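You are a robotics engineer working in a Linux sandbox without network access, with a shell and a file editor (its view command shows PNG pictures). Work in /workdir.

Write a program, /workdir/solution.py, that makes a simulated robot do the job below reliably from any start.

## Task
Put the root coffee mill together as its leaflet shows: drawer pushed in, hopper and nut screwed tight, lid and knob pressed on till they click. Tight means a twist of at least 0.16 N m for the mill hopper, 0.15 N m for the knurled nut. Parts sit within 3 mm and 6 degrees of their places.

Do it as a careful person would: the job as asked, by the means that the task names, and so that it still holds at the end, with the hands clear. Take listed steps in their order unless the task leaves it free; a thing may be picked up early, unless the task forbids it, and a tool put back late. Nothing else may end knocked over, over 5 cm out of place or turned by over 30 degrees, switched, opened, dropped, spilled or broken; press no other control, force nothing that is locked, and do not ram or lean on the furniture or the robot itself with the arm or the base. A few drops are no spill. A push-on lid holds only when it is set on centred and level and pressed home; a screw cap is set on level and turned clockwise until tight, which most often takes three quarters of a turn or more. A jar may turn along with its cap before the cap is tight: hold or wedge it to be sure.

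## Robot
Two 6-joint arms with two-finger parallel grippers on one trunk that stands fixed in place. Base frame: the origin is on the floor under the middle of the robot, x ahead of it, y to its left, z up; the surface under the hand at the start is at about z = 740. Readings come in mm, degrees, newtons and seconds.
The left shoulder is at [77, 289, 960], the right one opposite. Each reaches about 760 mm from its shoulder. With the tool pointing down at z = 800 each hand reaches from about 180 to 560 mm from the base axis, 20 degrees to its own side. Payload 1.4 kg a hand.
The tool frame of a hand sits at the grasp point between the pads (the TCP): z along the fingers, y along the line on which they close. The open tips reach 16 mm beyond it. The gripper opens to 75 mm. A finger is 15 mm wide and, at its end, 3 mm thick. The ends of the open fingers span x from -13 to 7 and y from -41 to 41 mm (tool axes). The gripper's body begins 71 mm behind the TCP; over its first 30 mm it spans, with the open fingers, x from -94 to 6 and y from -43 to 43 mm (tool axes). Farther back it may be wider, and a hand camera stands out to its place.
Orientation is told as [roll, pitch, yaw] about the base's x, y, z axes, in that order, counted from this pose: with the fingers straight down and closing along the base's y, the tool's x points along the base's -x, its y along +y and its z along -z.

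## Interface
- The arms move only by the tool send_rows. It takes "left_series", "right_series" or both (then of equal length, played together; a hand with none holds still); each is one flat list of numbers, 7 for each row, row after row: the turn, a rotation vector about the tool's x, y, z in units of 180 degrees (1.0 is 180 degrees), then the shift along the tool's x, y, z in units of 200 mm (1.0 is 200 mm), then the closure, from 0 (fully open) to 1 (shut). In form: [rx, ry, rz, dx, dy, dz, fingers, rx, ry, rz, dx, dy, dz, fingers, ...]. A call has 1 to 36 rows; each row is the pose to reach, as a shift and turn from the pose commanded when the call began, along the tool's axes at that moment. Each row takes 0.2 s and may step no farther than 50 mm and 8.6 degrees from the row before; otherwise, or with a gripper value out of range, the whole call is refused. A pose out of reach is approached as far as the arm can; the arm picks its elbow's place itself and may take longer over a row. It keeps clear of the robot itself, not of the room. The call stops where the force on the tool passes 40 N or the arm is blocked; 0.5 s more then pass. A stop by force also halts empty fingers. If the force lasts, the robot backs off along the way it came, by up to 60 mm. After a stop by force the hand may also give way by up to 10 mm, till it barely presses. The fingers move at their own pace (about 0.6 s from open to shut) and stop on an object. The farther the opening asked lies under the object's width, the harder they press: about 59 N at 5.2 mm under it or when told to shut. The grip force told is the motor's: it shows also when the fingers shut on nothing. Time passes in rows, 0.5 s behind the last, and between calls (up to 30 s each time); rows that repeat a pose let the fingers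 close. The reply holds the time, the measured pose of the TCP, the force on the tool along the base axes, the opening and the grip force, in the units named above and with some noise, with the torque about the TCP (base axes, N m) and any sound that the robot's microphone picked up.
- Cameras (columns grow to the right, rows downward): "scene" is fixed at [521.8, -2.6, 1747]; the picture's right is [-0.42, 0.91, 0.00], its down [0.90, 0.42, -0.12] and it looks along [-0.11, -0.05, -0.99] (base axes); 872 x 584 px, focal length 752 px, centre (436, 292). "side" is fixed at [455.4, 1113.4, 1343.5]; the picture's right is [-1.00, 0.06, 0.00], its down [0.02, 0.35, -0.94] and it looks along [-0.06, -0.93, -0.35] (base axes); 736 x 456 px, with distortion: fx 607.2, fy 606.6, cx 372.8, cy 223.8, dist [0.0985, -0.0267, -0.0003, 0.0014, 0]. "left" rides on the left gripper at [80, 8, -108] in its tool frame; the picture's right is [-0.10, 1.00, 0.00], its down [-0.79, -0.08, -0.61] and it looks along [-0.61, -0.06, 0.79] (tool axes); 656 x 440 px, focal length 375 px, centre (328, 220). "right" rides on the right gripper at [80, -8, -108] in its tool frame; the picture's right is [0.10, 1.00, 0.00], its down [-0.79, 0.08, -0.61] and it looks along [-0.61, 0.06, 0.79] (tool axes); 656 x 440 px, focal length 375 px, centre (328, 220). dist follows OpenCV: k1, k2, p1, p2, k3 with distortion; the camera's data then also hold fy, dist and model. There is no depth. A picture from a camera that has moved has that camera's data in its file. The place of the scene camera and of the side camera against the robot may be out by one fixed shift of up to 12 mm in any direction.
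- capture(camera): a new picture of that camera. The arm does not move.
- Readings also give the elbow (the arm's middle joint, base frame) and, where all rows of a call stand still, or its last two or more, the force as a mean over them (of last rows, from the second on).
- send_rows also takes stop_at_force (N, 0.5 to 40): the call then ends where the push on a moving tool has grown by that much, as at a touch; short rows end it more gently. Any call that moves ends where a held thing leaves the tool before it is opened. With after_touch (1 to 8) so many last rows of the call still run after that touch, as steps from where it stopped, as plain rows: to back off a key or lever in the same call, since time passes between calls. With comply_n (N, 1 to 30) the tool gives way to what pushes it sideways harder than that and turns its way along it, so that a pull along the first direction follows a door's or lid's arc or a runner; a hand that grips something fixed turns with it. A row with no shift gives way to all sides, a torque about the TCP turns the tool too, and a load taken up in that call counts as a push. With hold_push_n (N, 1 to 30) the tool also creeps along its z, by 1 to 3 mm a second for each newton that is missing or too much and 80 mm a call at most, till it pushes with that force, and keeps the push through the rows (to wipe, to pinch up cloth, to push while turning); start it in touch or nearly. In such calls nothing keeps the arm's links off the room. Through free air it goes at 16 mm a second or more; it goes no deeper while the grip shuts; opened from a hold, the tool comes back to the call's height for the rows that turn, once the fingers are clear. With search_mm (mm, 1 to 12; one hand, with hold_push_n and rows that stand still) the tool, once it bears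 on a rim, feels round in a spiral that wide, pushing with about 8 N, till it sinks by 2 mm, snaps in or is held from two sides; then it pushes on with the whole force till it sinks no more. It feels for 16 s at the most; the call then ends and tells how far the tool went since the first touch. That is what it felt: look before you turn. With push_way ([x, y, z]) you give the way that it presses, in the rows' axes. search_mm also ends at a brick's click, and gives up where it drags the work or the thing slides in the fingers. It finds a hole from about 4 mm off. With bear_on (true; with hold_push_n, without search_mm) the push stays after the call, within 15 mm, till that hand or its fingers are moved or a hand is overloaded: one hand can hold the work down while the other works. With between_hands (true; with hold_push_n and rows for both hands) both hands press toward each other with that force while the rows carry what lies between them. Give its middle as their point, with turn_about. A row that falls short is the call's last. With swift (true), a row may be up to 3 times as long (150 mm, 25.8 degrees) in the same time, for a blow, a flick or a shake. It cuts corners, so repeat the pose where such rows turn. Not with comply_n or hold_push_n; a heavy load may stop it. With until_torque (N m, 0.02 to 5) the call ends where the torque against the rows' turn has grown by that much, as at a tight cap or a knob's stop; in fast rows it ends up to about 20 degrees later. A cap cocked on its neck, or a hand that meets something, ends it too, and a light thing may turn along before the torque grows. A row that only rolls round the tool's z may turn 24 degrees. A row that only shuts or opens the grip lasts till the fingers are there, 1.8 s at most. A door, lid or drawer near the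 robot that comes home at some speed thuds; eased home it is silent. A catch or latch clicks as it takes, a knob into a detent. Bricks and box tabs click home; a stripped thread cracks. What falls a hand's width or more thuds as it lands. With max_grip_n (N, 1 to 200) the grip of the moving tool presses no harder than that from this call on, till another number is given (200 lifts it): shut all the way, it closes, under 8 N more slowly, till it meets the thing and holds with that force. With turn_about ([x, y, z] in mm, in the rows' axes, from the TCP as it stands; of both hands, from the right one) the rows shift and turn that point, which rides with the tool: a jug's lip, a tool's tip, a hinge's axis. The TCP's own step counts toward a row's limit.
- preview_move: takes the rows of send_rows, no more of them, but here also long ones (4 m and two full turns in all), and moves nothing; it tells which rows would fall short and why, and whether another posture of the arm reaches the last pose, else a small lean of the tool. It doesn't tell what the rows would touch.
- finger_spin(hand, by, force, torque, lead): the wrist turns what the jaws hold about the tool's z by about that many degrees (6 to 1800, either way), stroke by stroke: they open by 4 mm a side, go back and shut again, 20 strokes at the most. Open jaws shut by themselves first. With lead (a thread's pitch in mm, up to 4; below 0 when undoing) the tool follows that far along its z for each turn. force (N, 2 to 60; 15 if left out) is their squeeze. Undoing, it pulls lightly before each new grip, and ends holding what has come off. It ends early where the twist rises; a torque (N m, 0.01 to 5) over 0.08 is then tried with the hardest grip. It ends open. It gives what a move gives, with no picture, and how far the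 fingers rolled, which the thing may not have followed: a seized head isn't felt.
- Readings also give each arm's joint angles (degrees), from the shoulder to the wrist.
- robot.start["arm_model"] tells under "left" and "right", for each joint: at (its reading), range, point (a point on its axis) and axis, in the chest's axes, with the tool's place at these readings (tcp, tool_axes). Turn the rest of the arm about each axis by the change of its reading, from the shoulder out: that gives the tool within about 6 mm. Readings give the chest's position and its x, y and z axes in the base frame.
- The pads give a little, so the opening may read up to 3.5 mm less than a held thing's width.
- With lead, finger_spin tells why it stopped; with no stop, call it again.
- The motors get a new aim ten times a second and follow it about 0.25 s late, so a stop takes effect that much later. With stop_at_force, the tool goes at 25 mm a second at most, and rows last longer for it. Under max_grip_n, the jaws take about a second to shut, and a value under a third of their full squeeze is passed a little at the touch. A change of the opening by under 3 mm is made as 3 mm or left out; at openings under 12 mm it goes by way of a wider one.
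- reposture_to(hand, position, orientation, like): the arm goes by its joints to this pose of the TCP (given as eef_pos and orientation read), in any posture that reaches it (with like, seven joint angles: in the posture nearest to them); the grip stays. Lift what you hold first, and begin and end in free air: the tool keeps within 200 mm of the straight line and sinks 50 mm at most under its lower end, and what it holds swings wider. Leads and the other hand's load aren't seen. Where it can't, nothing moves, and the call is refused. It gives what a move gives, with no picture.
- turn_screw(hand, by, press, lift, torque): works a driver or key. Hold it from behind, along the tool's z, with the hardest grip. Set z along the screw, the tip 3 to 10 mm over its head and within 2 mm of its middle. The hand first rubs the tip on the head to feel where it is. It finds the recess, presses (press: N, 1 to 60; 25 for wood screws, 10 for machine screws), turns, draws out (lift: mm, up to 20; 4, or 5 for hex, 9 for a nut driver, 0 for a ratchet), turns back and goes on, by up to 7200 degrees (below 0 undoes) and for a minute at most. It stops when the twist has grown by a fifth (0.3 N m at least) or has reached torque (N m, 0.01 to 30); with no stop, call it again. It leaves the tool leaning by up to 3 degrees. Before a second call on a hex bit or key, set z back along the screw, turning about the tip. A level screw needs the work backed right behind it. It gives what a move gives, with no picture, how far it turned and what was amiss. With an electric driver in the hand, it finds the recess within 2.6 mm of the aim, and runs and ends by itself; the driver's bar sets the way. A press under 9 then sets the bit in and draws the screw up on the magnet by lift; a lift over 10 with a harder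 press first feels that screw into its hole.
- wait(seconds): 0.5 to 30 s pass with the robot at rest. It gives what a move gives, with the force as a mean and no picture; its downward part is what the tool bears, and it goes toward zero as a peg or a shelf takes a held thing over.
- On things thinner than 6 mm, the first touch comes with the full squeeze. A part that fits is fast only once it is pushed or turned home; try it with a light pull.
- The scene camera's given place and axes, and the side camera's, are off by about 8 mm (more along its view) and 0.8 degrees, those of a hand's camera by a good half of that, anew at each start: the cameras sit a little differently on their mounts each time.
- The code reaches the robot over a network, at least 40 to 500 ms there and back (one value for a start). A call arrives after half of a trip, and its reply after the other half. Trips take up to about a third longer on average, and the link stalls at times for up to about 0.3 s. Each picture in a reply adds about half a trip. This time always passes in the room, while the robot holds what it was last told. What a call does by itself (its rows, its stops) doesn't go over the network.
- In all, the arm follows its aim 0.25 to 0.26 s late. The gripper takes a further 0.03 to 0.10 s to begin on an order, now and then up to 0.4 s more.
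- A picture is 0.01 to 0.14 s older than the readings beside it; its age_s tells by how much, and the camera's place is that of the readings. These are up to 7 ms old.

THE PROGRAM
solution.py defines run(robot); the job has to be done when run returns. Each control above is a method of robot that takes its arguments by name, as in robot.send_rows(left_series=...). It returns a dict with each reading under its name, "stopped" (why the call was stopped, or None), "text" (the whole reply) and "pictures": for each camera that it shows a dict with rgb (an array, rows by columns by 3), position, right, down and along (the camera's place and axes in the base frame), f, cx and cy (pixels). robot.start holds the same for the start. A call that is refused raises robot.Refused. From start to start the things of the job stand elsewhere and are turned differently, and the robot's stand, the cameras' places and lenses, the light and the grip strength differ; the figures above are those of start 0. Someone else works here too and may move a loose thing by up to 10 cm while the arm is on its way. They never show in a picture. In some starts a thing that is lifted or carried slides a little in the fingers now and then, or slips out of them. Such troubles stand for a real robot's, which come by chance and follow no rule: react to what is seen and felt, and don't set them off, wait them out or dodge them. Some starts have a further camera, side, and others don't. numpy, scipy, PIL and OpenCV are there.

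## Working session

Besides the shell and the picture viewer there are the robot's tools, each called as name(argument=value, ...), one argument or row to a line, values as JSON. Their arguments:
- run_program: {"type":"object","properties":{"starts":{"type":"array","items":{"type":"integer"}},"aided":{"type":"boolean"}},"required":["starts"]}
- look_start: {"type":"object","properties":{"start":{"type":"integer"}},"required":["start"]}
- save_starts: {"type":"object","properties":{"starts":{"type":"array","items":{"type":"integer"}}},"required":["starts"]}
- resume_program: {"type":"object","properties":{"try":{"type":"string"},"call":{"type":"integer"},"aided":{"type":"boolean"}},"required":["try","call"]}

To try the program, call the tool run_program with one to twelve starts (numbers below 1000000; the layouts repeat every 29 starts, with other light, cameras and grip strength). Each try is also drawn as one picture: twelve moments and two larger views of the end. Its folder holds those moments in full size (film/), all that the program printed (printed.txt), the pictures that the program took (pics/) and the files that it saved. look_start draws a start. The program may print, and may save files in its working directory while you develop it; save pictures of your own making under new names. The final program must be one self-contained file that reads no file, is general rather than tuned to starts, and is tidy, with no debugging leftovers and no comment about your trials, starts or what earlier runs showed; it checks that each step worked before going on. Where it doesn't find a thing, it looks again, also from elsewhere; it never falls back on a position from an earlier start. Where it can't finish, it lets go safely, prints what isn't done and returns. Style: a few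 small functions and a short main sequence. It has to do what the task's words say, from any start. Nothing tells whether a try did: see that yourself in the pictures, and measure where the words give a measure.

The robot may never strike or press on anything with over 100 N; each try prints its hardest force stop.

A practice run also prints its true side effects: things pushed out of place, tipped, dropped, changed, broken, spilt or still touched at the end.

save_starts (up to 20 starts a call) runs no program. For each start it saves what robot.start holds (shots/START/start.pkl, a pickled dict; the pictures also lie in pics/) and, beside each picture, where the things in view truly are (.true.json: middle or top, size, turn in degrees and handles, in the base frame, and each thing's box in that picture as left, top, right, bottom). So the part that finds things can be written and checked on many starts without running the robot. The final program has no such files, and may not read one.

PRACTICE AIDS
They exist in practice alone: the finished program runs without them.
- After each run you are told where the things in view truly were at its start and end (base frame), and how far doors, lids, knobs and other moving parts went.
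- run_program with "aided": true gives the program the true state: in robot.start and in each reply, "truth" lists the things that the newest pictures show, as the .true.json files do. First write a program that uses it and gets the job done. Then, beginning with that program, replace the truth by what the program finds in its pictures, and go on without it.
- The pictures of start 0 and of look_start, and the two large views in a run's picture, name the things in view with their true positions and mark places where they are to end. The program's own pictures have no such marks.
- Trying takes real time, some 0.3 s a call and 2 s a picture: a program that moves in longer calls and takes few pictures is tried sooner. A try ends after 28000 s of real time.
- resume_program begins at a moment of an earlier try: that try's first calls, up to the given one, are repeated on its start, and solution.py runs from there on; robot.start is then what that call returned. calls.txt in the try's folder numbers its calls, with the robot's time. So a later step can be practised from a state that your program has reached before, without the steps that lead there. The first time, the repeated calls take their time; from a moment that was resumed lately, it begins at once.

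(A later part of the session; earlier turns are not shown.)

```bash
cd /workdir; cat src/4_arm.py src/5_bench.py
```

```text
# ---------------------------------------------------------------- the arms

ROW_LIMIT = np.array([45.0, 8.0])
STIFFNESS = np.array([80, 80, 80, 10, 10, 10.0])    # N m per radian
# How far the arm may be from its readings: six joint offsets and the shift of its base.
ERROR_SPREAD = np.array([2, 2, 2, 2, 2, 2, 15, 15, 3.0])


def jacobian(function, x):
    """How a pose follows the entries of x, in base axes."""
    return difference(function(x + 1e-3 * np.eye(len(x))), function(x)).T / 1e-3


def step_sizes(poses):
    """Length and turn of each step of a path."""
    steps = to_vector(inv(poses[:-1]) @ poses[1:])
    return np.c_[norm(steps[:, :3], axis=1), norm(steps[:, 3:], axis=1)]


def sag(q):
    """How far the command has to lie beyond the joints to hold them at these angles."""
    upper_arm, hand = np.sin(np.radians([q[..., 1], q[..., 1:4].sum(-1)]))[..., None]
    return upper_arm * (0, -0.66, 0, 0, 0, 0) + hand * (0, 0, 0, -0.5, 0, 0) + (0, 0.15, -0.25, 0.15, 0, 0)


def resample(path, marks, places):
    return np.stack([np.interp(places, marks, joint) for joint in path.T], -1)


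class Arm:
    """An arm with its readings, the estimate of its errors, and moves that make up for its friction."""

    def __init__(self, robot, side):
        self.robot, self.side = robot, side
        self.errors, self.doubt = np.zeros(len(ERROR_SPREAD)), np.diag(ERROR_SPREAD ** 2)
        self.closure, self.mount, self.clicks = 0.0, MOUNT[side], 0
        self.read(robot.start)
        self.seen_at = self.command = self.q
        self.command_doubt, self.cut_short, self.mishaps = 0.1, None, []
        self.other, self.caution = None, np.zeros(6)

    def read(self, reply):
        side = self.side
        sign = 1 if side == 'right' else -1
        q = np.delete(reply[side + '_joint angles'], 2) * (sign, 1, 1, 1, -sign, sign) + (0, 0, 0, 0, 90 * sign, 0)
        follow = jacobian(lambda angles: forward(side, angles), q)[:3]
        missing = reply[side + '_eef_pos'] - forward(side, q)[:3, 3]
        self.q = q + follow.T @ np.linalg.solve(follow @ follow.T + np.eye(3), missing)
        self.gap, self.twist, self.reply = reply[side + '_finger_gap'], reply[side + '_ft_torque'][2], reply
        self.clicks += any(sound in str(reply.get('heard')) for sound in ('snap', 'click'))

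    def pose_at(self, q, errors=None):
        """True TCP pose at these joint readings."""
        errors = self.errors if errors is None else errors
        return shift(*errors[..., 6:9].T) @ forward(self.side, q + errors[..., :6])

    def limb_points(self, q):
        q = q + self.errors[:6]
        points = apply(forearm(self.side, q), FOREARM_POINTS), apply(wrist(self.side, q), MOTOR_POINTS)
        return np.concatenate(points, -2) + self.errors[6:9]

    def joints_for(self, poses):
        return inverse(self.side, shift(*-self.errors[6:9]) @ poses) - self.errors[:6]

    @property
    def pose(self):
        return self.pose_at(self.q)

    @property
    def rest(self):
        """The command that keeps the arm where it is."""
        return self.q + sag(self.q)

    @property
    def limits(self):
        """The range of the readings. A joint that truly lies beyond its reading meets its stop earlier."""
        beyond = 1.7 * self.errors[:6]
        return JOINT_LOW + np.maximum(-beyond, 0) + self.caution, JOINT_HIGH - np.maximum(beyond, 0) - self.caution

    def room_to_limits(self, q):
        low, high = self.limits
        return np.minimum(q - low, high - q).min(-1)

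    def play(self, aims, **options):
        """Commands joint angles, one row each unless they lie too far apart. Tells why if the call is cut short."""
        aims = np.vstack([self.command, aims])
        marks = np.r_[0, np.cumsum(np.ceil((step_sizes(forward(self.side, aims)) / ROW_LIMIT).max(1) + 1e-6))]
        poses = forward(self.side, resample(aims, marks, np.arange(marks[-1] + 1)))
        self.command = aims[-1]
        for begin in range(0, len(poses) - 1, 36):
            moves = to_vector(inv(poses[begin]) @ poses[begin + 1:begin + 37])
            rows = np.c_[moves[:, 3:] / 180, moves[:, :3] / 200, np.full(len(moves), self.closure)]
            reply = self.robot.send_rows(**{self.side + '_series': rows.ravel().tolist()}, **options)
            self.read(reply)
            self.other.read(reply)
            if reply['stopped'] or 'out of reach' in reply['text']:
                for arm in (self, self.other) if reply['stopped'] else (self,):
                    arm.command, arm.command_doubt = arm.rest, 4.0
                self.caution[3:] = min(self.caution[3] + 3 * ('at its end' in reply['text']), 12)
                self.cut_short = reply['stopped'] or 'out of reach'
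                return self.cut_short
        return None

    def tremor(self, rows):
        """A fading to and fro of the command, about as wide as the joints' friction, which keeps them from sticking."""
        reach = norm(self.pose[:2, 3] - SHOULDER[self.side][:2])
        fading = np.interp(np.arange(rows), (rows - 13, rows - 2, rows - 1), (1.3, 0.9, 0))
        signs = (-1.0) ** (np.arange(rows)[::-1] + 1 >> 1)
        return np.outer(fading * signs, (0.35, 0.5 + 0.0021 * reach, -0.95, 0.85, 0.75, 0.55))

    def follow(self, path, speed=30.0, free=True):
        """Follows joint angles at so many mm a row. A move that ends free shows where the command truly is."""
        if self.cut_short and not self.play(self.command + self.tremor(10)):
            self.command, self.cut_short = self.rest, None
        path = np.vstack([self.command, path + sag(np.array(path))])
        path = resample(path, np.arange(len(path)), np.linspace(0, len(path) - 1, 4 * len(path) - 3))
        marks = np.r_[0, np.cumsum((step_sizes(forward(self.side, path)) / (speed, speed / 4.5)).max(1) + 1e-6)]
        count = int(marks[-1]) + 2
        pace = np.r_[np.minimum(np.minimum(np.arange(count), np.arange(count)[::-1]) + 1, 3), np.zeros(12)]
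        aims = resample(path, marks, marks[-1] * np.cumsum(pace) / pace.sum())
        rows = len(aims) if speed < 15 else 13
        aims[-rows:] += self.tremor(rows)
        if self.play(aims):
            raise Trouble(f'the {self.side} arm did not arrive: {self.cut_short}')
        self.command_doubt += 0.03 ** 2 + (0.005 * abs(path[-1] - path[0]).max()) ** 2
        if free:
            miss = self.rest - self.command
            self.command_doubt += 0.3 * max(np.mean(miss ** 2) - 0.3 ** 2, 0)
            share = self.command_doubt / (self.command_doubt + 0.3 ** 2)
            self.command, self.command_doubt = self.command + share * miss, (1 - share) * self.command_doubt

    def move(self, goal, point=np.eye(4), speed=8.0, free=True):
        """Moves a frame on the tool straight to a goal."""
        start = self.pose @ point
        way = to_vector(inv(start) @ goal)
        poses = np.array([start @ from_vector(way * share) for share in np.linspace(0.2, 1, 5)])
        path = self.joints_for(poses @ inv(point))
        if self.room_to_limits(path[-1]) < -3:
            raise Trouble(f'a pose is out of reach of the {self.side} arm')
        self.follow(path, speed, free)

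    def trunk_overlap(self, pose):
        """How far a TCP pose lies within the zone before the robot's shelf from which it cannot rise straight."""
        return max(230 - pose[0, 3] + self.errors[6], 0) * (pose[2, 3] < 920 and abs(pose[1, 3]) < 450)

    def raised(self, pose, heights, elbow=38):
        """Joint angles with a pose lifted by these heights: off the trunk, and drawn in where the elbow gets too straight."""
        outward, heights = pose[:2, 3] - SHOULDER[self.side][:2], np.array(heights)[:, None]
        pull = -np.outer(outward / norm(outward), np.arange(0, 300, 2))
        push = np.clip(0.7 * heights, 0, self.trunk_overlap(pose))
        q = self.joints_for(shift(pull[0] + push, pull[1], heights) @ pose)
        elbow = max(min(self.joints_for(pose)[2] - 0.1, elbow), JOINT_LOW[2])
        return np.clip(q[np.arange(len(q)), (q[..., 2] >= elbow).argmax(1)], *self.limits)

    def lift(self, height, over=None):
        """Rises slowly to a height over a pose, by default the present one."""
        over = self.pose if over is None else over
        self.follow(self.raised(over, np.linspace((self.pose - over)[2, 3], height, 6)[1:], 0), speed=8)

    def is_at(self, goal, within, point=np.eye(4)):
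        """Whether a frame on the tool is at a goal: sideways, in height and in angle."""
        error = difference(goal, self.pose @ point)
        return norm(error[:2]) < within[0] and abs(error[2]) < within[1] and norm(error[3:]) < within[2]

    def settle(self, goal, within):
        for count in range(4):
            if not self.is_at(goal, within):
                self.move(goal)
            if count and not self.is_at(goal, (8, 12, 6)):
                self.command_doubt = 4.0
                raise Trouble(f'the {self.side} hand is held up')

    def preload(self, force, point=np.eye(4)):
        """How far the command must lie beyond the joints for a frame on the tool to push with a force."""
        levers = jacobian(lambda q: self.pose_at(q) @ point, self.q)[:3] * np.degrees(1e-3)
        return np.degrees(force @ levers / STIFFNESS)

    def lean(self, force, point):
        """Pushes with a frame on the tool, trembling so that it does not stick."""
        if self.play(self.rest + self.preload(force, point) + self.tremor(12)):
            raise Trouble(f'the {self.side} arm was stopped: {self.cut_short}')

    def relax(self):
        """Takes the strain out of a hand that is in touch."""
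        self.play(np.linspace(self.command, self.rest, 4)[1:])

    def set_gap(self, gap, **options):
        self.closure = float(np.clip(1 - gap / 75, 0, 1))
        self.play([self.command] * 2, **options)

    def reluctance(self, poses):
        """A cost for TCP poses that are like those at which something went wrong."""
        return sum(4 * np.exp(-((poses - pose)[..., :3, :] ** 2).sum(-2) @ (12, 12, 12, 60.0 ** -2))
                   for pose in self.mishaps)

    def look(self):
        """A picture of the hand camera, placed by the present estimate."""
        view = HandView(self.robot.capture(camera=self.side)['pictures'][self.side], self.mount, self.gap)
        view.pose = self.pose @ self.mount
        return view

    def calibrate_camera(self):
        """Finds how the camera sits on the hand from the outline of the fingers."""
        view = View(self.robot.capture(camera=self.side)['pictures'][self.side], MOUNT[self.side])
        edges = np.vstack([line(a, b) for finger in fingers(self.gap) for a, b in zip(finger[:5], finger[1:6])])
        found = fit(view, edges, np.eye(4), spread(4.5, 3, 5.5, 0.25, 0.25, 0.25))
        self.mount = inv(found.pose) @ MOUNT[self.side]
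        return found.support

    def appearance(self, pose):
        """How a thing at this pose seems to move with each of the arm's errors."""
        moved = self.pose @ inv(self.pose_at(self.q, self.errors + 1e-3 * np.eye(len(self.errors)))) @ pose
        return to_vector(inv(pose) @ moved).T / 1e-3

    def doubt_of(self, pose):
        follow = self.appearance(pose)
        return follow @ self.doubt @ follow.T

    def observe(self, view, shape, pose, freedom, others=(), guess=None, least=0.3):
        """Fits a thing that is at this pose but for its freedom, and corrects the errors, the view and that pose.

        Returns None if the picture does not confirm the thing.
        """
        travelled, self.seen_at = min(abs(self.q - self.seen_at).max(), 60), self.q
        self.doubt[:6, :6] += np.eye(6) * (0.07 ** 2 + (0.01 * travelled) ** 2)
        found = fit(view, shape, pose if guess is None else guess, self.doubt_of(pose) + freedom, others)
        if found.support < least:
            return None
        in_tool, start, offset = inv(self.pose) @ found.pose, self.errors, np.zeros(6)
        noise = inv(found.certainty / 3 + 1e-4 * np.eye(6))
        for _ in range(3):
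            follow, now = self.appearance(pose), pose @ from_vector(offset)
            gain = inv(follow @ self.doubt @ follow.T + freedom + noise)
            miss = to_vector(inv(now) @ self.pose @ in_tool) + follow @ (self.errors - start) + offset
            self.errors, offset = start + self.doubt @ follow.T @ gain @ miss, freedom @ gain @ miss
        self.doubt -= self.doubt @ follow.T @ gain @ follow @ self.doubt
        view.pose = self.pose @ self.mount
        return pose @ from_vector(offset)


# ---------------------------------------------------------------- what is where

KEYED = ('drawer', 'crank')    # the other parts are round
PERIOD = {'drawer': 360, 'crank': 360, 'spindle': 90}    # the spindle stands in a square block
MILL_FROM_ABOVE = BODY[:1] + LUGS + BODY[1:]
MILL_BLOCK = [BODY[0], Box('wood', (-50, 50), (-50, 50), (0, 80)), BODY[-1], *LUGS]
CRANK_WALL = [Box('iron', (10, 74), (-6.2, 6.2), (-153, 1)), *SHAPES['crank']]
STANDING, IN_BLOCK = {**SHAPES, 'spindle': BLOCK + [Round('steel', (30, 105), (5, 4))]}, shift(z=2)
# How parts can come to lie, as (roll, dip).
STANCES = {'drawer': [(0, 0), (90, 0), (180, 0), (-90, 0), (0, -90)], 'crank': [(0, 0), (90, 0), (180, 13), (-90, 0)],
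           'spindle': [(0, 0), (0, 95), (0, 78)], 'spacer': [(0, 0), (0, 90)],
           'burr': [(0, 0), (0, 90), (0, 180)], 'hopper': [(0, 0), (0, 90), (0, 180)]}
# Where the parts belong, in the mill's frame.
HOMES = {'drawer': shift(19, 0, 11.2), 'spindle': shift(z=64.2), 'burr': shift(z=80), 'hopper': shift(z=80),
         'lid': shift(z=125), 'spacer': shift(z=142.7), 'crank': upright(0, 0, 152.8, 90), 'nut': shift(z=161),
         'knob': shift(0, PIN, 160.5)}


def yaws(period=360, step=15):
    return spin('z', np.arange(0, period or 1, step))


def stances(name):
    """All ways in which a part can lie on the table."""
    turns = []
    for roll, dip in STANCES.get(name, [(0, dip) for dip in range(0, 181, 30)]):
        count = 18 if name in KEYED or name == 'spindle' and dip else max(1, round(14 * np.sin(np.radians(dip))))
        turns.append(yaws(360, 360 / count) @ spin('x', roll) @ spin('y', dip))
    return np.concatenate(turns)


def tumbling(name, pose, place, turn):
    """Freedom of a part that may tip over on the table, in its own axes."""
    follow = np.eye(6)
    follow[:3] = np.c_[pose[:3, :3].T, -np.radians(np.cross(np.eye(3), middle_of(SHAPES[name]))).T]
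    return follow @ spread(place, place, place / 3, turn, turn, turn if name in KEYED else 0.01) @ follow.T


def on_table(name, pose, place, turn):
    """Freedom of a part on the table."""
    if stands(pose):
        return spread(place, place, 0.2, 0.1, 0.1, turn if name in PERIOD else 0.01)
    return tumbling(name, pose, place, turn)


def centre(name, pose):
    return apply(pose, [middle_of(SHAPES[name])])[0]


def table_room(poses, hand):
    """Spare room under the hand at these TCP poses; the fingertips may touch the table."""
    local, needed = hand
    return (poses[..., 2, :3] @ local.T + poses[..., 2, 3:] - TABLE - needed)[..., local[:, 2] < 0].min(-1)


def teeth(view, pose, others):
    """Evidence that the burr's teeth show at the top of this pose and not at its bottom, from -2 to 2."""
    evidence, angle = 0, np.linspace(0, 2 * np.pi, 144, endpoint=False)
    for sign, z in ((1, 16), (-1, 0)):
        rings = np.array([apply(pose, circle(radius, z, count=144)[:, :3]) for radius in (13, 14, 15)])
        facing = sign * pose[:3, 2] @ (view.pose[:3, 3] - pose[:3, 3]) / norm(view.pose[:3, 3] - pose[:3, 3])
        if facing > 0.25 and (view.sees(rings[1]) & ~hidden(rings[1], view.pose[:3, 3], others)).mean() > 0.5:
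            light = np.log(view.sample(view.rgb.mean(2), view.pixels(rings)) + 10)
            ripple = abs(light @ np.exp(1j * TEETH * angle)).max() / 72
            evidence += sign * np.clip(ripple / 0.14 - 1, -1, 1)
    return evidence


def rank(name, view, options, others, turn, touched):
    """Fits a part on the table from each (score, pose, ...); gives (score, pose, support), best first.

    A part that the hands have not touched most likely stands.
    """
    shape, ranked = SHAPES[name], []
    for score, pose, *_ in options:
        found = fit(view, shape, likeness(view, shape, pose, 14)[1], tumbling(name, pose, 3, turn), others)
        middle = centre(name, found.pose)
        level = centre(name, resting(shape, middle, found.pose))[2]
        pose = resting(shape, view.on_level(view.pixels(middle[None]), level)[0], found.pose)
        score += (found.support - 0.22) * found.count * (1 if not stands(pose) else 1.1 if touched else 2.5)
        score += 40 * teeth(view, found.pose, others) if name == 'burr' else 0
        ranked.append((score, pose, found.support))
    return sorted(ranked, key=first, reverse=True)


def likely_stances(name, view, place):
    """(score, pose) for the ways in which a part may lie at a place: those that match its colours, and the level ones."""
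    shape = SHAPES[name]
    matches = sorted((likeness(view, shape, pose, 10) for pose in resting(shape, place, stances(name))), key=first)
    return [(0, pose) for k, (_, pose) in enumerate(matches[::-1]) if k < 24 or name not in KEYED and abs(pose[2, 2]) > 0.99]


def holds_spindle(view, block):
    freedom = spread(0.7, 0.7, 0.5, 0.7, 0.7, 0.1)
    return fit(view, SHAPES['spindle'], block @ IN_BLOCK, freedom, [(BLOCK, block)]).support > 0.22


def find_mill(views):
    """Its drawer side is the one toward the robot."""
    for view in views:
        for score, mill in search(view, MILL_FROM_ABOVE, (480, 0), 560, yaws(180))[:1]:
            if score > 0.3:
                return mill if mill[:2, 0] @ mill[:2, 3] < 0 else mill @ spin('z', 180)
    raise Trouble('the mill was not found')


def find_leaflet(view, mill):
    """The big bright sheet that leans back behind the mill."""
    light = cv2.GaussianBlur(np.log(view.rgb.mean(2) + 6), (0, 0), 1)
    bright = (light > np.median(light[view.colours()['table'] > 0.8]) + 0.35).astype(np.float32)
    bright = cv2.GaussianBlur(bright, (0, 0), 3) - 0.4
    sheet = np.array([(0, y, z) for y in range(-200, 201, 25) for z in range(10, 320, 30)])
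    border = np.array([(0, y, -14) for y in range(-200, 201, 10)]
                      + [(0, y, z) for y in (-224, 224) for z in range(10, 320, 15)])
    best = mill @ shift(-200)
    for step, count in ((20, 12), (5, 3)):
        offsets = step * np.arange(-count, count + 1)
        x, y, yaw = (grid.ravel() for grid in np.meshgrid(offsets, offsets, step * np.arange(-4, 5) / 4))
        poses = best @ shift(x, y) @ spin('z', yaw)
        inside, outside = (view.sample(bright, view.pixels(apply(poses @ LEAFLET_LEAN, points))).mean(1)
                           for points in (sheet, border))
        best = poses[np.argmax(inside - 0.5 * outside)]
    return best @ LEAFLET_LEAN


class Bench:
    """Poses of the mill, of its parts and of what stands around them. Doubtful parts have to be sought."""

    def __init__(self, overview, mill):
        self.overview, self.mill, self.leaflet, self.trunk = overview, mill, find_leaflet(overview, mill), TRUNK_POSE
        self.loose, self.fitted, self.block, self.guard = {}, {}, None, None
        self.doubtful, self.touched = set(SHAPES), set()
        self.survey(SHAPES)
        self.still = cv2.dilate(self.claimed(overview), np.ones((15, 15))) == 0    # pixels that never showed a part

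    def put(self, name, pose):
        """Notes a part on the table; a standing spindle is in its block."""
        self.loose[name] = upright(*pose[:2, 3], yaw=yaw_of(pose)) if stands(pose) else pose
        if name == 'spindle' and stands(pose):
            self.block, self.loose[name] = self.loose[name], self.loose[name] @ IN_BLOCK
        self.doubtful.discard(name)

    def stayed(self, name, before):
        """Whether a loose part still has about this pose. One that has moved may also have tipped over."""
        moved = difference(self.loose[name], before)
        if norm(moved[:3]) > 12 and name != 'spindle':
            self.doubtful.add(name)
        return norm(moved[:3]) <= 12 and abs(wrap(moved[5], PERIOD.get(name, 360))) < 15

    def home(self, name):
        """Where a part belongs now: the crank follows the spindle's square, and the knob the crank's pin."""
        home = self.mill @ HOMES[name]
        if name == 'crank' and 'spindle' in self.fitted:
            return upright(*home[:3, 3], yaw_of(self.fitted['spindle']))
        if name == 'knob' and 'crank' in self.fitted:
            return upright(*apply(self.fitted['crank'], [(PIN, 0, 22)])[0, :2], home[2, 3])
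        return home

    def things(self, without=()):
        """(shape, pose) of everything that is known, by name."""
        things = {name: (SHAPES[name], pose) for name, pose in {**self.loose, **self.fitted}.items()}
        things.update(mill=(BODY + LUGS, self.mill), leaflet=(LEAFLET, self.leaflet), trunk=(TRUNK, self.trunk))
        if self.block is not None:
            things['block'] = BLOCK, self.block
        if self.guard is not None:
            things['guard'] = SHUT_HAND, self.guard.pose
        return {name: thing for name, thing in things.items() if name not in without}

    def assembly(self, names):
        """The mill with these fitted parts as one shape."""
        return BODY + [Placed(SHAPES[name], inv(self.mill) @ self.fitted[name]) for name in names]

    def about_axis(self, angle):
        """A turn about the spindle."""
        return self.mill @ spin('z', angle) @ inv(self.mill)

    def distances(self, points, without=()):
        """Each thing's name with how far the points are from it; what lies under an overhang counts as solid."""
        flat = points.reshape(-1, 3)
        for name, (shape, pose) in self.things(without).items():
            shape = MILL_BLOCK if name == 'mill' else CRANK_WALL if name == 'crank' and name in self.fitted else shape
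            corners = apply(pose, corners_of(shape))
            near = np.flatnonzero(flat[:, 2] < corners[:, 2].max() + 44)
            near = near[((flat[near] > corners.min(0) - 44) & (flat[near] < corners.max(0) + 44)).all(1)]
            local, distance = apply(inv(pose), flat[near]), np.full(len(flat), 60.0)
            distance[near] = np.min([distance[near]] + [solid.distance(local) for solid in shape], 0)
            yield name, distance.reshape(points.shape[:-1])

    def room(self, poses, hand, without=()):
        """Spare room between the hand at these TCP poses and each thing."""
        room = {name: (distance - hand[1]).min(-1) for name, distance in self.distances(apply(poses, hand[0]), without)}
        return {**room, 'table': table_room(poses, hand)}

    def bare_spots(self):
        """Places on the table, the radius that is bare at each, and how far each is from its edge or foreign things."""
        view, steps = self.overview, np.arange(-400, 401, 4.0)
        grid = np.dstack([*np.meshgrid(self.mill[0, 3] + steps, self.mill[1, 3] + steps), np.full((201, 201), TABLE)])
        table = view.colours()['table'] > 0.4

        def radius(image, speck):
            area = view.sample(image.astype(np.uint8), view.pixels(grid))
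            area = np.pad(cv2.morphologyEx(area, cv2.MORPH_CLOSE, np.ones((speck, speck))), 1)
            return 4 * cv2.distanceTransform(area, cv2.DIST_L2, 3)[1:-1:6, 1:-1:6].ravel()

        return grid[::6, ::6].reshape(-1, 3), radius(table, 3), radius(table | ~self.still, 7)

    def claimed(self, view, without=()):
        """The pixels of the things whose place is sure."""
        image = np.zeros_like(view.blind)
        for shape, pose in self.things([*without, *self.doubtful, 'trunk', 'leaflet']).values():
            paint(view, shape, pose, image)
        return image

    def standing(self, view, name, near, radius):
        """Scores and poses of a doubtful part as it may stand in a view."""
        claimed = self.claimed(view, ['block'] * (name == 'spindle'))
        return search(view, STANDING[name], near, radius, yaws(PERIOD.get(name)), claimed)

    def survey(self, names):
        """Looks for these doubtful parts standing on the table; the likeliest finds claim their pixels first."""
        view = self.overview
        claimed = self.claimed(view, ['block'] * ('spindle' in names))
        finds = [(*find, name) for name in names for find in self.standing(view, name, self.mill[:2, 3], 440)]
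        for score, pose, name in sorted(finds, key=first, reverse=True):
            drawn = silhouette(view, STANDING[name], pose)
            if score > 0.45 and name in self.doubtful and (claimed[drawn] > 0).mean() < 0.4:
                claimed |= drawn
                self.put(name, pose)

    def update(self, view):
        """Takes in a new scene picture, and looks anew for the parts whose pixels have changed."""
        changed, self.overview = view.changes(self.overview), view
        self.still &= cv2.dilate(cv2.erode(changed.astype(np.uint8), np.ones((3, 3))), np.ones((13, 13))) == 0
        moved = {name: pose for name, pose in self.loose.items() for drawn in [silhouette(view, SHAPES[name], pose)]
                 if name not in self.doubtful and changed[drawn].sum() > 0.2 * drawn.sum()}
        self.doubtful.update(moved)
        self.survey([name for name in moved if stands(moved[name])])
        for name, before in moved.items():
            self.stayed(name, before)

    def is_free(self, places):
        """Whether no thing whose place is sure takes up these places."""
        return np.all([distance > (20 if thing == 'trunk' else 0)
                       for thing, distance in self.distances(places, self.doubtful)], 0)

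    def is_hidden(self, places):
        """Whether the scene camera has no clear view of these places."""
        view, points = self.overview, (places[:, None] + circle(8, 0, count=4)[:, :3]).reshape(-1, 3)
        things = [*self.things(self.doubtful).values(), (PARKED_ARMS, self.trunk)]
        return (hidden(points, view.pose[:3, 3], things) | ~view.sees(points)).reshape(-1, 4).any(1)

    def has_changed(self, places):
        """Whether the scene camera has ever seen a part or a change at these places."""
        return self.overview.sample(self.still.astype(np.uint8), self.overview.pixels(places), outside=1)[:, 0] == 0

    def sightings(self, view, name, near, radius):
        """Up to two poses in which a view may show a doubtful part. One that never fell may be anywhere, but it stands."""
        touched, found = name in self.touched, {}
        finds = [] if touched else self.standing(view, name, near, radius)
        if touched or name != 'spindle':
            claimed = self.claimed(view) | (self.still if view is self.overview else 0)
            finds += search(view, SHAPES[name], near, radius, stances(name), claimed)
        for score, pose in sorted(finds, key=first, reverse=True):
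            place = centre(name, pose)[None]
            likely = self.is_hidden(place) if touched else stands(pose)
            least = 0.2 if self.has_changed(place) else 0.3 if likely else 0.5 if stands(pose) else 1
            if score > least and self.is_free(place) and all(norm(place - other) > 15 for other in found):
                found[tuple(place[0])] = pose
        return list(found.values())[:2]

    def hiding_places(self, near):
        """Free places around the mill, first those that the scene camera cannot see, and those near a point."""
        steps = np.arange(-320, 321, 20)
        places = apply(self.mill, [(x, y, 8) for x in steps for y in steps if np.hypot(x, y) < 330])
        places = places[self.is_free(places) & (places[:, 0] > 220)]
        return places[np.argsort(norm(places - near, axis=1) - 150 * self.is_hidden(places))]
```

```bash
cd /workdir; cat src/6_plan.py
```

```text
# ---------------------------------------------------------------- choosing grips and ways

# Leans of the hand as (pitch about its closing line, tilt of that line).
LEANS = np.array([(pitch, 0) for pitch in np.arange(-30, 61, 7.5)])
FINE_LEANS = np.array([(pitch, tilt) for pitch in np.arange(-35, 63, 2.5) for tilt in (-12, 0, 12)])
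HOOK_LEANS = np.array([(pitch, tilt) for pitch in np.arange(-30, 63, 2.5) for tilt in range(-36, 37, 12)])
TIPPINGS = np.array([spin('x', roll) @ spin('y', dip) for roll in range(-45, 46, 15) for dip in range(-115, 116, 5)])
RELEASES = (-64, 66, 18), (-54, 60, 9), (-36, 60, 1), (-26, 46, 1), (-16, 36, 1)    # the hand's pitch from, to; fall
TOPPLING = {'lid': 76, 'burr': 52, 'spacer': 52, 'nut': 48, 'drawer': 45, 'hopper': 40}    # tilts from which parts fall upright
CAPS, FIRST_STROKE = ('hopper', 'nut'), 45
DRAWER_GRIP_STOP = shift(29, 0, 1.8)    # this far from its home the fingers have to let the drawer go
ARRIVAL = {'spindle': 100, 'knob': 194}    # heights at which parts arrive over their homes, if not over the spindle
OVER_SPINDLE = 184
FINGERTIP = shift(-8, 0, 13)
IN_THE_WAY, DETOUR = 8.0, 2.5
WARINESS = {'trunk': 12, 'leaflet': -5}    # more or less room than usual


@dataclass(frozen=True)
class Hold:
    """Where the fingertips take a part: height over its base, width there, place along its x, and headings."""
    tip: float
    width: float
    x: float = 0.0
    headings: tuple = (0,)
    fits: bool = True    # whether the part can be fitted with this hold, or only moved
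    cost: float = 0.0
    aside: float = 0.0    # how far one finger sweeps the part to the hand's middle

    @property
    def opening(self):
        return self.width and min(self.width + 14 + 2 * abs(self.aside), 75)

    def tools(self, leans):
        """TCP poses in the part's frame, for each lean toward each heading."""
        pitch, tilt = np.repeat(leans, len(self.headings), 0).T
        tip = self.tip + self.width / 2 * abs(np.sin(np.radians(tilt)))
        corner = np.where(pitch < -10, -8.5, 6), 0, np.where(pitch < -10, 13.5, 16)
        ahead = np.where(pitch < -10, -3, 5 - pitch / 9)
        return (shift(self.x, 0, tip) @ spin('z', np.tile(self.headings, len(leans))) @ shift(y=self.aside)
                @ spin('x', tilt) @ shift(-ahead) @ spin('y', -pitch) @ DOWN @ inv(shift(*corner)))


HOLDS = {'drawer': [Hold(10, 58, 28.7, (0, 180)), Hold(25.5, 6, 28.7, (90, 270)), Hold(18, 4, -47, (90, 270), False),
                    Hold(16, 50, -33, (0, 180), False)],
         'spindle': [Hold(55, 12)], 'burr': [Hold(7, 38)], 'hopper': [Hold(22, 58), Hold(35, 58, fits=False)],
         'lid': [Hold(10.5, 26)], 'spacer': [Hold(1.5, 22)], 'nut': [Hold(3.5, 25)], 'knob': [Hold(11, 24)],
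         'crank': [Hold(1, 20, 0, (0, 180)), Hold(9.5, 6, 65.5, (90, 270), False)]}
SWEEPS = {'burr': 11, 'lid': 17, 'spacer': 18, 'nut': 18, 'knob': 14}    # for parts in a tight corner
HOOKS = {'burr': 10, 'hopper': 42, 'lid': 14, 'spacer': 5.5}    # heights at which shut fingertips catch in a ring
WAISTS = {'drawer': slice(4), 'spindle': slice(2, 3), 'crank': slice(4, 5)}    # solids to take when they lie


def grips(name, pose, leans):
    """Holds with their TCP poses in the part's frame. A part that lies is taken across its level axes, or a bit askew."""
    if stands(pose):
        sweeps = [replace(HOLDS[name][0], fits=False, cost=9, aside=sign * SWEEPS[name])
                  for sign in (-1, 1) if name in SWEEPS]
        return [(hold, hold.tools(leans)) for hold in HOLDS[name] + sweeps]
    found, waist = [], SHAPES[name][WAISTS.get(name, slice(None))]
    on_its_head = name not in KEYED and tilt_of(pose) > 165
    for skew, axis in product((0,) if on_its_head else (0, 22, 45, 67, 90), (1, 2)):
        frame = inv(pose) @ upright(*apply(pose, [middle_of(waist)])[0, :2], yaw=bearing(pose[:3, axis]) - 90)
        _, across, up = apply(inv(frame), corners_of(waist)).T
        stout = skew < 30 or np.ptp(apply(inv(frame @ spin('z', skew)), corners_of(waist))[:, 1]) < np.ptp(across) + 7
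        if stout and abs(pose[2, axis]) < 0.35 and np.ptp(corners_of(SHAPES[name])[:, axis]) < 62:
            headings = tuple(range(0, 360, 15) if on_its_head else {-skew, skew, 180 - skew, 180 + skew})
            tip = max(up.mean() - 6, up.max() - 25, 1.5)
            hold = Hold(tip, np.ptp(across), 0, headings, name == 'spindle' and not skew, min(skew / 3, 14 + skew / 30))
            found.append((hold, frame @ hold.tools(leans[leans[:, 1] == 0])))
    return found


def twins(name, step=15):
    """The turns that leave a standing part as it was."""
    return yaws(None if name in KEYED else 360, step)


@dataclass
class Carry:
    """A way to take a part and put it down: the TCP pose in the part's frame, and the part's goal."""
    cost: float = np.inf
    name: str = ''
    arm: Arm = None
    hold: Hold = None
    tool: np.ndarray = None
    goal: np.ndarray = None
    fits: bool = False    # whether the goal is on the mill


@dataclass
class Stroke:
    """A way to turn a cap: the TCP pose in the frame of its home where a stroke begins, and the angle."""
    cost: float
    arm: Arm
    tool: np.ndarray
    angle: float
    stop: np.ndarray = None    # the other hand's TCP pose, if it has to stop the crank


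def cheapest(options):
    return min(options, key=lambda option: option.cost, default=Carry())


class Planner:
    """Rates grips and ways by the arms' reach and the room around the hand."""

    def __init__(self, bench, arms):
        self.bench, self.arms = bench, arms

    def nearest_arm(self, place):
        return min(self.arms, key=lambda arm: norm(place[:2] - SHOULDER[arm.side][:2]))

    def room(self, arm, poses, hand, without=()):
        """Spare room between each thing and the hand with its TCP at these poses, and around the arm behind it."""
        limb = arm.limb_points(arm.joints_for(poses))
        around = np.min([distance.min(-1) for _, distance in self.bench.distances(limb, without)], 0) - LIMB_RADIUS
        return {**self.bench.room(poses, hand, without), 'arm': np.where(around > 10, 60, around)}

    def rate(self, arm, poses, gap, way, without):
        """Cost of TCP poses and of a straight way from them."""
        poses = np.array([shift(*share * np.array(way)) @ poses for share in np.linspace(0, 1, int(norm(way) / 45) + 2)])
        q = arm.joints_for(poses)
        reach, q = arm.room_to_limits(q).min(0), q[0]
        cost = ((q[..., 4] / 70) ** 2 + (q[..., 5] / 110) ** 2 + 4 * np.maximum(1 - reach / 24, 0) ** 2
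                + np.maximum(80 - q[..., 2], 0) / 40 + arm.reluctance(poses[0]) + np.where(reach < 3, np.inf, 0))
        for thing, room in self.room(arm, poses[:, reach >= 3], hand_points(gap, arm.mount), without).items():
            room = room.min(0) - WARINESS.get(thing, 0)
            cramped = 2 * np.maximum(1 - room / 8, 0) ** 2
            if thing in self.bench.loose and thing != 'spindle':
                cost[reach >= 3] += np.where(room < 0, IN_THE_WAY, cramped)
            else:
                cramped *= (room < 0) | (thing not in self.bench.fitted)
                cost[reach >= 3] += np.where(room < -8, np.inf, cramped + 1.5 * np.maximum(-2 - room, 0) ** 2)
        return cost

    def rate_held(self, name, arm, hold, poses, way=(0, 0, 3)):
        """Cost of holding a part with the TCP at these poses; a steep hand sees and works best."""
        pitch, tilt = np.degrees(np.arcsin(np.clip([-poses[..., 2, 0], poses[..., 2, 1]], -1, 1)))
        return self.rate(arm, poses, hold.opening, way, [name]) + (pitch / 35) ** 2 + (pitch < -1) + (tilt / 24) ** 2

    def seats(self, name):
        """Poses in which a part can be fitted, and the way to where it arrives."""
        home = self.bench.home(name)
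        if name == 'drawer':
            return (home @ DRAWER_GRIP_STOP)[None], 60 * home[:3, 0]
        way = (ARRIVAL.get(name, OVER_SPINDLE) + TABLE - home[2, 3]) * UP
        return home @ (yaws(360, 90) if name == 'crank' else twins(name)), way

    def rate_seating(self, name, arm, hold, tools):
        """For each grip, the cost of its best seat and that seat. A cap is turned at once."""
        seats, way = self.seats(name)
        cost = self.rate_held(name, arm, hold, seats @ tools[:, None], way)
        cost = np.mean([np.roll(cost, turn, 1) for turn in range(FIRST_STROKE // 15 + 1 if name in CAPS else 1)], 0)
        return cost.min(1), seats[cost.argmin(1)]

    def seatings(self, name):
        """For each arm and hold that can fit a standing part: the TCP poses in its frame, and their costs."""
        options = [(arm, hold, hold.tools(LEANS)) for arm in self.arms for hold in HOLDS[name] if hold.fits]
        return [(*option, self.rate_seating(name, *option)[0]) for option in options]

    def after_detour(self, name):
        """About what fitting a part costs if it is first set down at a handy place."""
        return min(cost.min() for *_, cost in self.seatings(name)) + 2 * DETOUR

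    def takings(self, name, leans, step=15):
        """For each arm and hold, the TCP poses in the part's frame that can take it, and their costs."""
        pose = self.bench.loose[name]
        turns = twins(name, step) if stands(pose) else np.eye(4)[None]
        way = (22 if name == 'spindle' and stands(pose) else 3) * UP
        least = np.inf
        for (hold, tools), arm in product(grips(name, pose, leans), self.arms):
            if hold.cost > 8 and least < hold.cost + 3:
                break
            cost = np.vstack([self.rate_held(name, arm, hold, pose @ turns @ some[:, None], way)
                              for some in np.array_split(tools, len(tools) // 20 + 1)])
            cost += hold.cost + 15 * abs((pose @ tools)[:, 2, 1:2])
            order, least = np.argsort(cost.min(1))[:np.isfinite(cost.min(1)).sum()], min(least, cost.min())
            if len(order):
                yield arm, hold, (turns[cost.argmin(1)] @ tools)[order], cost.min(1)[order]

    def least_taking(self, name, loose, fitted, *fineness):
        """The cost of the best grip on a part if the parts stood like this."""
        bench = copy(self.bench)
        bench.loose, bench.fitted = loose, fitted
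        return min((cost[0] for *_, cost in Planner(bench, self.arms).takings(name, *fineness)), default=np.inf)

    def direct(self, name):
        """The best carry from the table to the seat."""
        best = Carry()
        for arm, hold, tools, taking in self.takings(name, LEANS):
            if hold.fits:
                seating, seats = self.rate_seating(name, arm, hold, tools)
                k = np.argmin(taking + seating)
                best = cheapest([best, Carry(taking[k] + seating[k], name, arm, hold, tools[k], seats[k], True)])
        return best

    def free_spots(self, name, keep_free):
        """Bare places on the table for a part, the handiest first, each with a cost for lying near an edge."""
        bench, shape = self.bench, SHAPES[name]
        size = norm(corners_of(shape) - middle_of(shape), axis=1).max()
        spots, bare, inland = bench.bare_spots()
        around = spots[:, None] + circle(size, 5, count=8)[:, :3]
        room = np.min([distance.min(1) for _, distance in bench.distances(around, [name])], 0)
        free = norm(spots[:, None, :2] - keep_free[:, :2], axis=2).min(1, initial=1e3)
        margin = 8 if stands(bench.loose[name]) else 28
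        good = (bare > size + margin) & (room > margin + 8) & (free > size + 15)
        spots, risks = spots[good], np.interp(inland[good], (40, 130), (3.5, 0))
        reach = np.min([norm(spots[:, :2] - SHOULDER[arm.side][:2], axis=1) for arm in self.arms], 0)
        order = np.argsort(abs(reach - 380) + 0.5 * norm(spots - bench.loose[name][:3, 3], axis=1) + 20 * risks)
        return [(spots[k], risks[k]) for k in order[::len(order) // 50 + 1]]

    def rate_later(self, name, poses, seatings):
        """Cost of the way to the seat from where a part would stand, turned in each of the yaws."""
        costs = [self.rate_held(name, arm, hold, poses @ tools[cost < 30, None], 3 * UP) + cost[cost < 30, None]
                 for arm, hold, tools, cost in seatings]
        return np.vstack(costs).min(0 if name in KEYED else None, initial=30)

    def rate_lying(self, name, poses):
        """A guess of the work that is left with a part let go like this: it is best taken leaning toward its foot."""
        hands = shift_by(poses[..., :3, 3]) @ spin('z', bearing(poses[..., :2, 2])) @ spin('y', 30) @ DOWN
        reach, tilt = np.max([arm.room_to_limits(arm.joints_for(hands)) for arm in self.arms], 0), tilt_of(poses)
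        lying = (tilt > TOPPLING.get(name, 25)) * (8 + np.clip(6 - reach / 5, 0, 10))
        return lying + np.interp(tilt, (0, 86, 98, 180), (0, 17, 32, 48))

    def tipped(self, name, arm, hold, tools):
        """For each grip, the turns in which the hand can let a part go, as it lies or nearer upright, and how far it falls."""
        pose = self.bench.loose[name]
        if stands(pose):
            return np.tile(np.eye(4), (len(tools), 1, 1, 1)), np.zeros((len(tools), 1))
        turns = TIPPINGS @ (spin('z', 90 - bearing((pose @ tools)[:, :2, 1])) @ pose)[:, None]
        hands = resting(SHAPES[name], (0, 0), turns) @ tools[:, None]
        pitch = np.degrees(np.arctan2(-hands[..., 2, 0], -hands[..., 2, 2]))
        falls = np.maximum(3 - table_room(hands, hand_points(hold.opening, arm.mount)), 0) * (tilt_of(TIPPINGS) > 1)
        cost = tilt_of(turns) + np.degrees(np.arcsin(abs(TIPPINGS[:, 2, 1]))) / 2 + falls / 2
        picks = [(cost + 999 * ((pitch < low) | (pitch > high) | (falls > most))).argmin(1) for low, high, most in RELEASES]
        picks = np.c_[(np.full(len(tools), tilt_of(TIPPINGS).argmin()), *picks * (name != 'spindle'))]
        return tuple(options[np.arange(len(tools))[:, None], picks] for options in (turns, falls))

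    def aside(self, name, keep_free):
        """The best carry to a bare spot, counting the later way from there to the seat."""
        shape, lies, best, takings = SHAPES[name], not stands(self.bench.loose[name]), Carry(), []
        for arm, hold, tools, cost in self.takings(name, FINE_LEANS, 4):
            some = slice(None, None, len(tools) // 16 + 1) if lies else slice(12)
            takings.append((arm, hold, tools[some], cost[some], *self.tipped(name, arm, hold, tools[some])))
        seatings = [] if lies else self.seatings(name)
        for count, (spot, risk) in enumerate(self.free_spots(name, keep_free) if takings else ()):
            later = 0 if lies else self.rate_later(name, resting(shape, spot, yaws()), seatings)
            for arm, hold, tools, taking, turns, falls in takings:
                goals = shift(z=falls[..., None]) @ resting(shape, spot, yaws() @ turns[:, :, None])
                cost = (taking[:, None, None] + self.rate_held(name, arm, hold, goals @ tools[:, None, None])
                        + DETOUR + risk + later + lies * self.rate_lying(name, goals) + falls[..., None] / 6)
                k = np.unravel_index(cost.argmin(), cost.shape)
                best = cheapest([best, Carry(cost[k], name, arm, hold, tools[k[0]], goals[k])])
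            if count > 10 and best.cost < count:
                break
        return cheapest([best, *self.drags(name)]) if best.cost > 35 and name in HOOKS and not lies else best

    def drags(self, name):
        """Ways to draw a ring out of a corner, with the shut fingertips in its hole."""
        bench, pose, hold = self.bench, self.bench.loose[name], Hold(HOOKS[name], 0)
        every = np.vstack(twins(name, 4) @ hold.tools(HOOK_LEANS)[:, None])
        for arm in self.arms:
            cost = np.hstack([self.rate(arm, pose @ some, 0, 3 * UP, [name]) for some in np.array_split(every, 20)])
            tools = every[cost.argsort()[:30]]
            for way in circle(50, 0, count=16)[:, :3]:
                cost, goal = self.rate(arm, pose @ tools, 0, way, [name]), shift_by(way) @ pose
                swept = apply(shift_by(np.outer((0.5, 1), way)) @ pose, corners_of(SHAPES[name]))
                if cost.min() < 60 and all(room.min() > 2 for _, room in bench.distances(swept, [name])):
                    later = self.least_taking(name, {**bench.loose, name: goal}, bench.fitted, FINE_LEANS, 8)
                    yield Carry(cost.min() + min(later, 40) + 4 * DETOUR, name, arm, hold, tools[cost.argmin()], goal)

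    def blockers(self, carry):
        """The loose parts in the way of a carry, and the points near the table that it needs free."""
        bench, hand = self.bench, hand_points(carry.hold.opening, carry.arm.mount)
        way = self.seats(carry.name)[1] if carry.fits else 3 * UP
        poses = np.array([bench.loose[carry.name], carry.goal, shift(*way / 2) @ carry.goal, shift(*way) @ carry.goal])
        room, points = bench.room(poses @ carry.tool, hand), np.vstack(apply(poses @ carry.tool, hand[0]))
        return {thing for thing in bench.loose if room[thing].min() < 0}, points[points[:, 2] < TABLE + 60]

    def hemmed_in(self, name):
        """Whether a loose part will be hard to take once the mill is built up, and harder than now."""
        bench, earlier = self.bench, list(HOMES)[:min(list(HOMES).index(name), 6)]
        later = {name: bench.loose[name]}, {thing: bench.home(thing) for thing in earlier}
        now = {thing: bench.loose[thing] for thing in (name, 'spindle')}, bench.fitted
        if name == 'spindle' or name in bench.doubtful or self.least_taking(name, *later, LEANS) < 7:
            return False
        later, now = (self.least_taking(name, *parts, FINE_LEANS, 4) for parts in (later, now))
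        return later > max(now + 1, 7)

    def next_carry(self, name):
        """What to move next so that a part gets to its seat: the part itself, or what is in its way."""
        bench, keep_free = self.bench, np.zeros((0, 3))
        if name == 'drawer':
            keep_free = apply(bench.mill, [(x, y, 12) for x in range(55, 170, 10) for y in range(-30, 31, 10)])
        in_front = {thing for thing, room in bench.distances(keep_free) if thing in bench.loose and (room < 8).any()}
        early = next(filter(self.hemmed_in, list(bench.loose)), None) if name == 'spindle' else None
        carry, waiting = self.aside(early, keep_free) if early else self.direct(name), [early or name]
        if carry.cost > self.after_detour(name) and not early and not (name == 'spindle' and stands(bench.loose[name])):
            carry = cheapest([carry, self.aside(name, keep_free)])
        while carry.cost < np.inf:
            blockers, points = self.blockers(carry)
            blockers = (blockers | (in_front if carry.fits else set())) - {'spindle', *waiting}
            if not blockers:
                return carry
            waiting.append(min(blockers))
            keep_free = np.vstack([keep_free, points])
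            carry = self.aside(waiting[-1], keep_free)
        raise Trouble(f'there is no way to take the {waiting[-1]}')

    def regrip(self, name):
        """The best way to take hold of a part again that sits on the mill."""
        pose = self.bench.fitted[name]
        goals, hold = upright(*pose[:3, 3], yaw_of(pose)) @ twins(name), HOLDS[name][0]
        tools, options = hold.tools(LEANS), []
        for arm in self.arms:
            cost = self.rate_held(name, arm, hold, goals @ tools[:, None], 25 * UP)
            tool, goal = np.unravel_index(cost.argmin(), cost.shape)
            options.append(Carry(cost.min(), name, arm, hold, tools[tool], goals[goal], True))
        if cheapest(options).cost == np.inf:
            raise Trouble(f'there is no way to take the {name} again')
        return cheapest(options)

    def drawer_push(self):
        """The arm and the TCP pose with which open fingers touch the shut drawer: its front, or sideways its knob."""
        mill = self.bench.mill
        pitch, turn = (grid.ravel() for grid in np.meshgrid(range(30, 61, 5), (0, -15, 15)))
        tools, extra = [upright(50.5, 0, 30, 180 + turn) @ spin('y', -pitch) @ DOWN @ inv(FINGERTIP)], [abs(turn) / 5]
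        for sign in (-1, 1):
            pitch = np.arange(0, 41, 5)
            tools.append(upright(67.5, 0, 29, 90 * sign) @ spin('y', -pitch) @ DOWN @ shift(5, -20 * sign, -3))
            extra.append(2 + pitch / 20)
        tools, extra = mill @ np.vstack(tools), np.hstack(extra)
        cost = np.array([self.rate(arm, tools, 30, 45 * mill[:3, 0], ['drawer']) + extra for arm in self.arms])
        if cost.min() == np.inf:
            raise Trouble('there is no way to push the drawer')
        arm, tool = np.unravel_index(cost.argmin(), cost.shape)
        return self.arms[arm], tools[tool]

    def rate_turning(self, name):
        """TCP poses in the frame of a cap's home by lean and heading, and their cost for each arm."""
        hold = HOLDS[name][0]
        tools = yaws() @ hold.tools(LEANS[LEANS[:, 0] >= 0])[:, None]
        poses = self.bench.home(name) @ tools
        return tools, np.array([self.rate_held(name, arm, hold, poses, 20 * UP) for arm in self.arms])

    def widest_stroke(self, tools, cost, stop=None):
        steps = np.arange(2, 9)
        along = np.array([np.roll(cost, step, -1) for step in range(steps[-1] + 1)])
        total = np.array([(along[:step + 1].mean(0) + along[:step + 1].max(0)) / 2 + 30 / step for step in steps])
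        step, arm, lean, heading = np.unravel_index(total.argmin(), total.shape)
        return Stroke(total.min(), self.arms[arm], tools[lean, heading], 15 * steps[step], stop)

    def stroke(self, name):
        stroke = self.widest_stroke(*self.rate_turning(name))
        if stroke.cost == np.inf:
            raise Trouble(f'there is no way to turn the {name}')
        return stroke

    def crank_stop(self):
        """A stroke for the nut with the other hand's shut fingers in the crank's way, but not in the camera's."""
        bench, (tools, turning) = self.bench, self.rate_turning('nut')
        place, turn, pitch = (grid.ravel() for grid in np.meshgrid(range(0, 360, 12), (-25, 0, 25), (60, 72, 84)))
        places = upright(*bench.fitted['crank'][:3, 3], yaw_of(bench.fitted['crank']) + place)
        stops = [places @ upright(60, aside, 13, 180 + turn) @ spin('y', -pitch) @ DOWN for aside in (10, -20)]
        costs = np.array([self.rate(arm, stops[0], 0, 30 * UP, ['crank']) + abs(turn) / 15 for arm in self.arms])
        costs[:, abs(wrap(place + 9)) < 30] = np.inf
        points, needed = hand_points(HOLDS['nut'][0].opening, self.arms[0].mount)
        sight = line(points[-1], (0, 0, 10), 20)[:, :3]
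        points, needed = apply(bench.home('nut') @ tools, np.vstack([points, sight])), np.r_[needed, 0 * sight[:, 0]]
        best = Stroke(np.inf, None, None, 0)
        for other, stop in np.argwhere(costs < 7):
            local = np.vstack([apply(inv(poses[stop]), points.reshape(-1, 3)) for poses in stops])
            distance = np.min([solid.distance(local) for solid in SHUT_HAND], 0).reshape(2, *points.shape[:3])
            room = (distance - needed).min((0, 3))
            cost = turning + costs[other, stop] + np.where(room < 8, np.inf, 4 * np.maximum(1 - room / 26, 0))
            cost[other] = np.inf
            best = cheapest([best, self.widest_stroke(tools, cost, stops[0][stop])])
        if best.cost == np.inf:
            raise Trouble('there is no way to hold the crank')
        return best

    def handy_crank_direction(self):
        """The direction of the crank, from the leaflet's, in which the knob is best pressed on."""
        bench, crank, costs = self.bench, self.bench.fitted['crank'], {}
        for angle in range(-180, 180, 15):
            bench.fitted['crank'] = bench.about_axis(angle) @ bench.mill @ HOMES['crank']
            costs[angle] = min(self.direct('knob').cost, self.after_detour('knob')) + abs(angle) / 150
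        bench.fitted['crank'] = crank
        return min(costs, key=costs.get)

    def headroom(self, arm, pose, least):
        """How high the hand has to be over a pose to stay well clear of the mill from there on up."""
        heights, bench = least + np.arange(0, 120, 10), self.bench
        room = bench.room(shift(z=heights) @ pose, hand_points(arm.gap, arm.mount))
        cramped = np.min([room[thing] for thing in ('mill', *bench.fitted)], 0) < 12
        return heights[cramped].max(initial=least - 10) + 10

    def route(self, arm, goal, load):
        """Joint path up, across and down to a pose, as low as leaves room for an arm that trails below it."""
        hand, ends, best = hand_points(arm.gap, arm.mount, load), (arm.pose, goal), (-np.inf, None)
        for level, elbow in product(max(end[2, 3] for end in ends) + np.arange(0, 281, 20), (38, 0)):
            up, down = (arm.raised(end, np.linspace(0, level - end[2, 3], 6), elbow) for end in ends)
            path = np.vstack([up[1:-1], np.linspace(up[-1], down[-1], 30), down[-2::-1]])
            poses = arm.pose_at(np.vstack([arm.q, path]))
            gone = np.r_[0, np.cumsum(step_sizes(poses) @ (1, 2))]
            ramps = 0.12 * np.array([gone, gone[-1] - gone])
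            poses[5:-5, 2, 3] -= np.minimum(ramps.min(0), 18)[5:-5]
            room = np.min([*self.room(arm, poses, hand).values(), apply(poses, hand[0])[..., 2].min(1) - TABLE - 20], 0)
            wanted = np.minimum((room[[0, -1], None] + ramps).min(0), 18)
            best = max(best, ((room - wanted).min(), path), key=first)
            if best[0] > -2:
                break
        return best[1]

    def stopovers(self, arm, goal, load):
        """Low poses on the way to a goal, before and behind the mill, so that a load is high up only near it."""
        poses = arm.pose_at(np.linspace(arm.q, arm.joints_for(goal), 30))
        poses = shift(z=TABLE + 50 - apply(poses, load)[..., 2].min(1)) @ poses
        room = self.room(arm, poses, hand_points(arm.gap, arm.mount, load))
        at_mill = np.min([room[thing] for thing in ('mill', *self.bench.fitted)], 0) < 35
        free = (np.min([*room.values()], 0) > 22) & (arm.room_to_limits(arm.joints_for(poses)) > 5)
        stops = []
        for way in (slice(None), slice(None, None, -1)) if at_mill.any() else ():
            low = poses[way][free[way] & (np.cumsum(at_mill[way]) == 0)]
            stops += [pose for pose in low[-1:] if norm((pose - poses[way][0])[:2, 3]) > 50]
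        return stops

    def viewpoint(self, arm, target, distance, without=(), side=0):
        """The steepest pose from which the hand camera has a free view of a point, turned by about side."""
        heading = bearing(target - SHOULDER[arm.side])
        turn, pitch, far = (grid.ravel() for grid in np.meshgrid(range(-60, 61, 15), range(-20, 60, 5), (1, 1.3, 1.6)))
        poses = spin('z', heading + turn) @ spin('y', -pitch) @ DOWN
        aimed = apply(poses @ arm.mount, far[:, None, None] * distance * np.array([0, -0.2, 1]))[:, 0]
        poses = shift_by(target - aimed) @ poses
        room = np.min([*self.room(arm, poses, hand_points(arm.gap, arm.mount)).values()], 0)
        q = arm.joints_for(poses)
        good = (room > 22) & (arm.room_to_limits(q) > 5) & (poses[:, 2, 3] > TABLE + 70)
        cost = abs(pitch) / 30 + abs(turn - side) / 30 + 2 * far + np.maximum(50 - q[:, 2], 0) / 15
        wary = 22 + 1.5 * np.sqrt(np.trace(arm.doubt_of(shift_by(target))[:3, :3]))
        cost += arm.reluctance(poses) + 10 * np.maximum(1 - room / wary, 0)
        around = target + circle(15, 0, count=8)[:, :3]
        covered = [hidden(around, eye, self.bench.things(without).values()).mean()
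                   for eye in (poses[good] @ arm.mount)[:, :3, 3]]
        if not covered:
            raise OutOfReach(f'the {arm.side} hand cannot look there')
        return poses[good][np.argmin(cost[good] + 8 * np.array(covered))]
```

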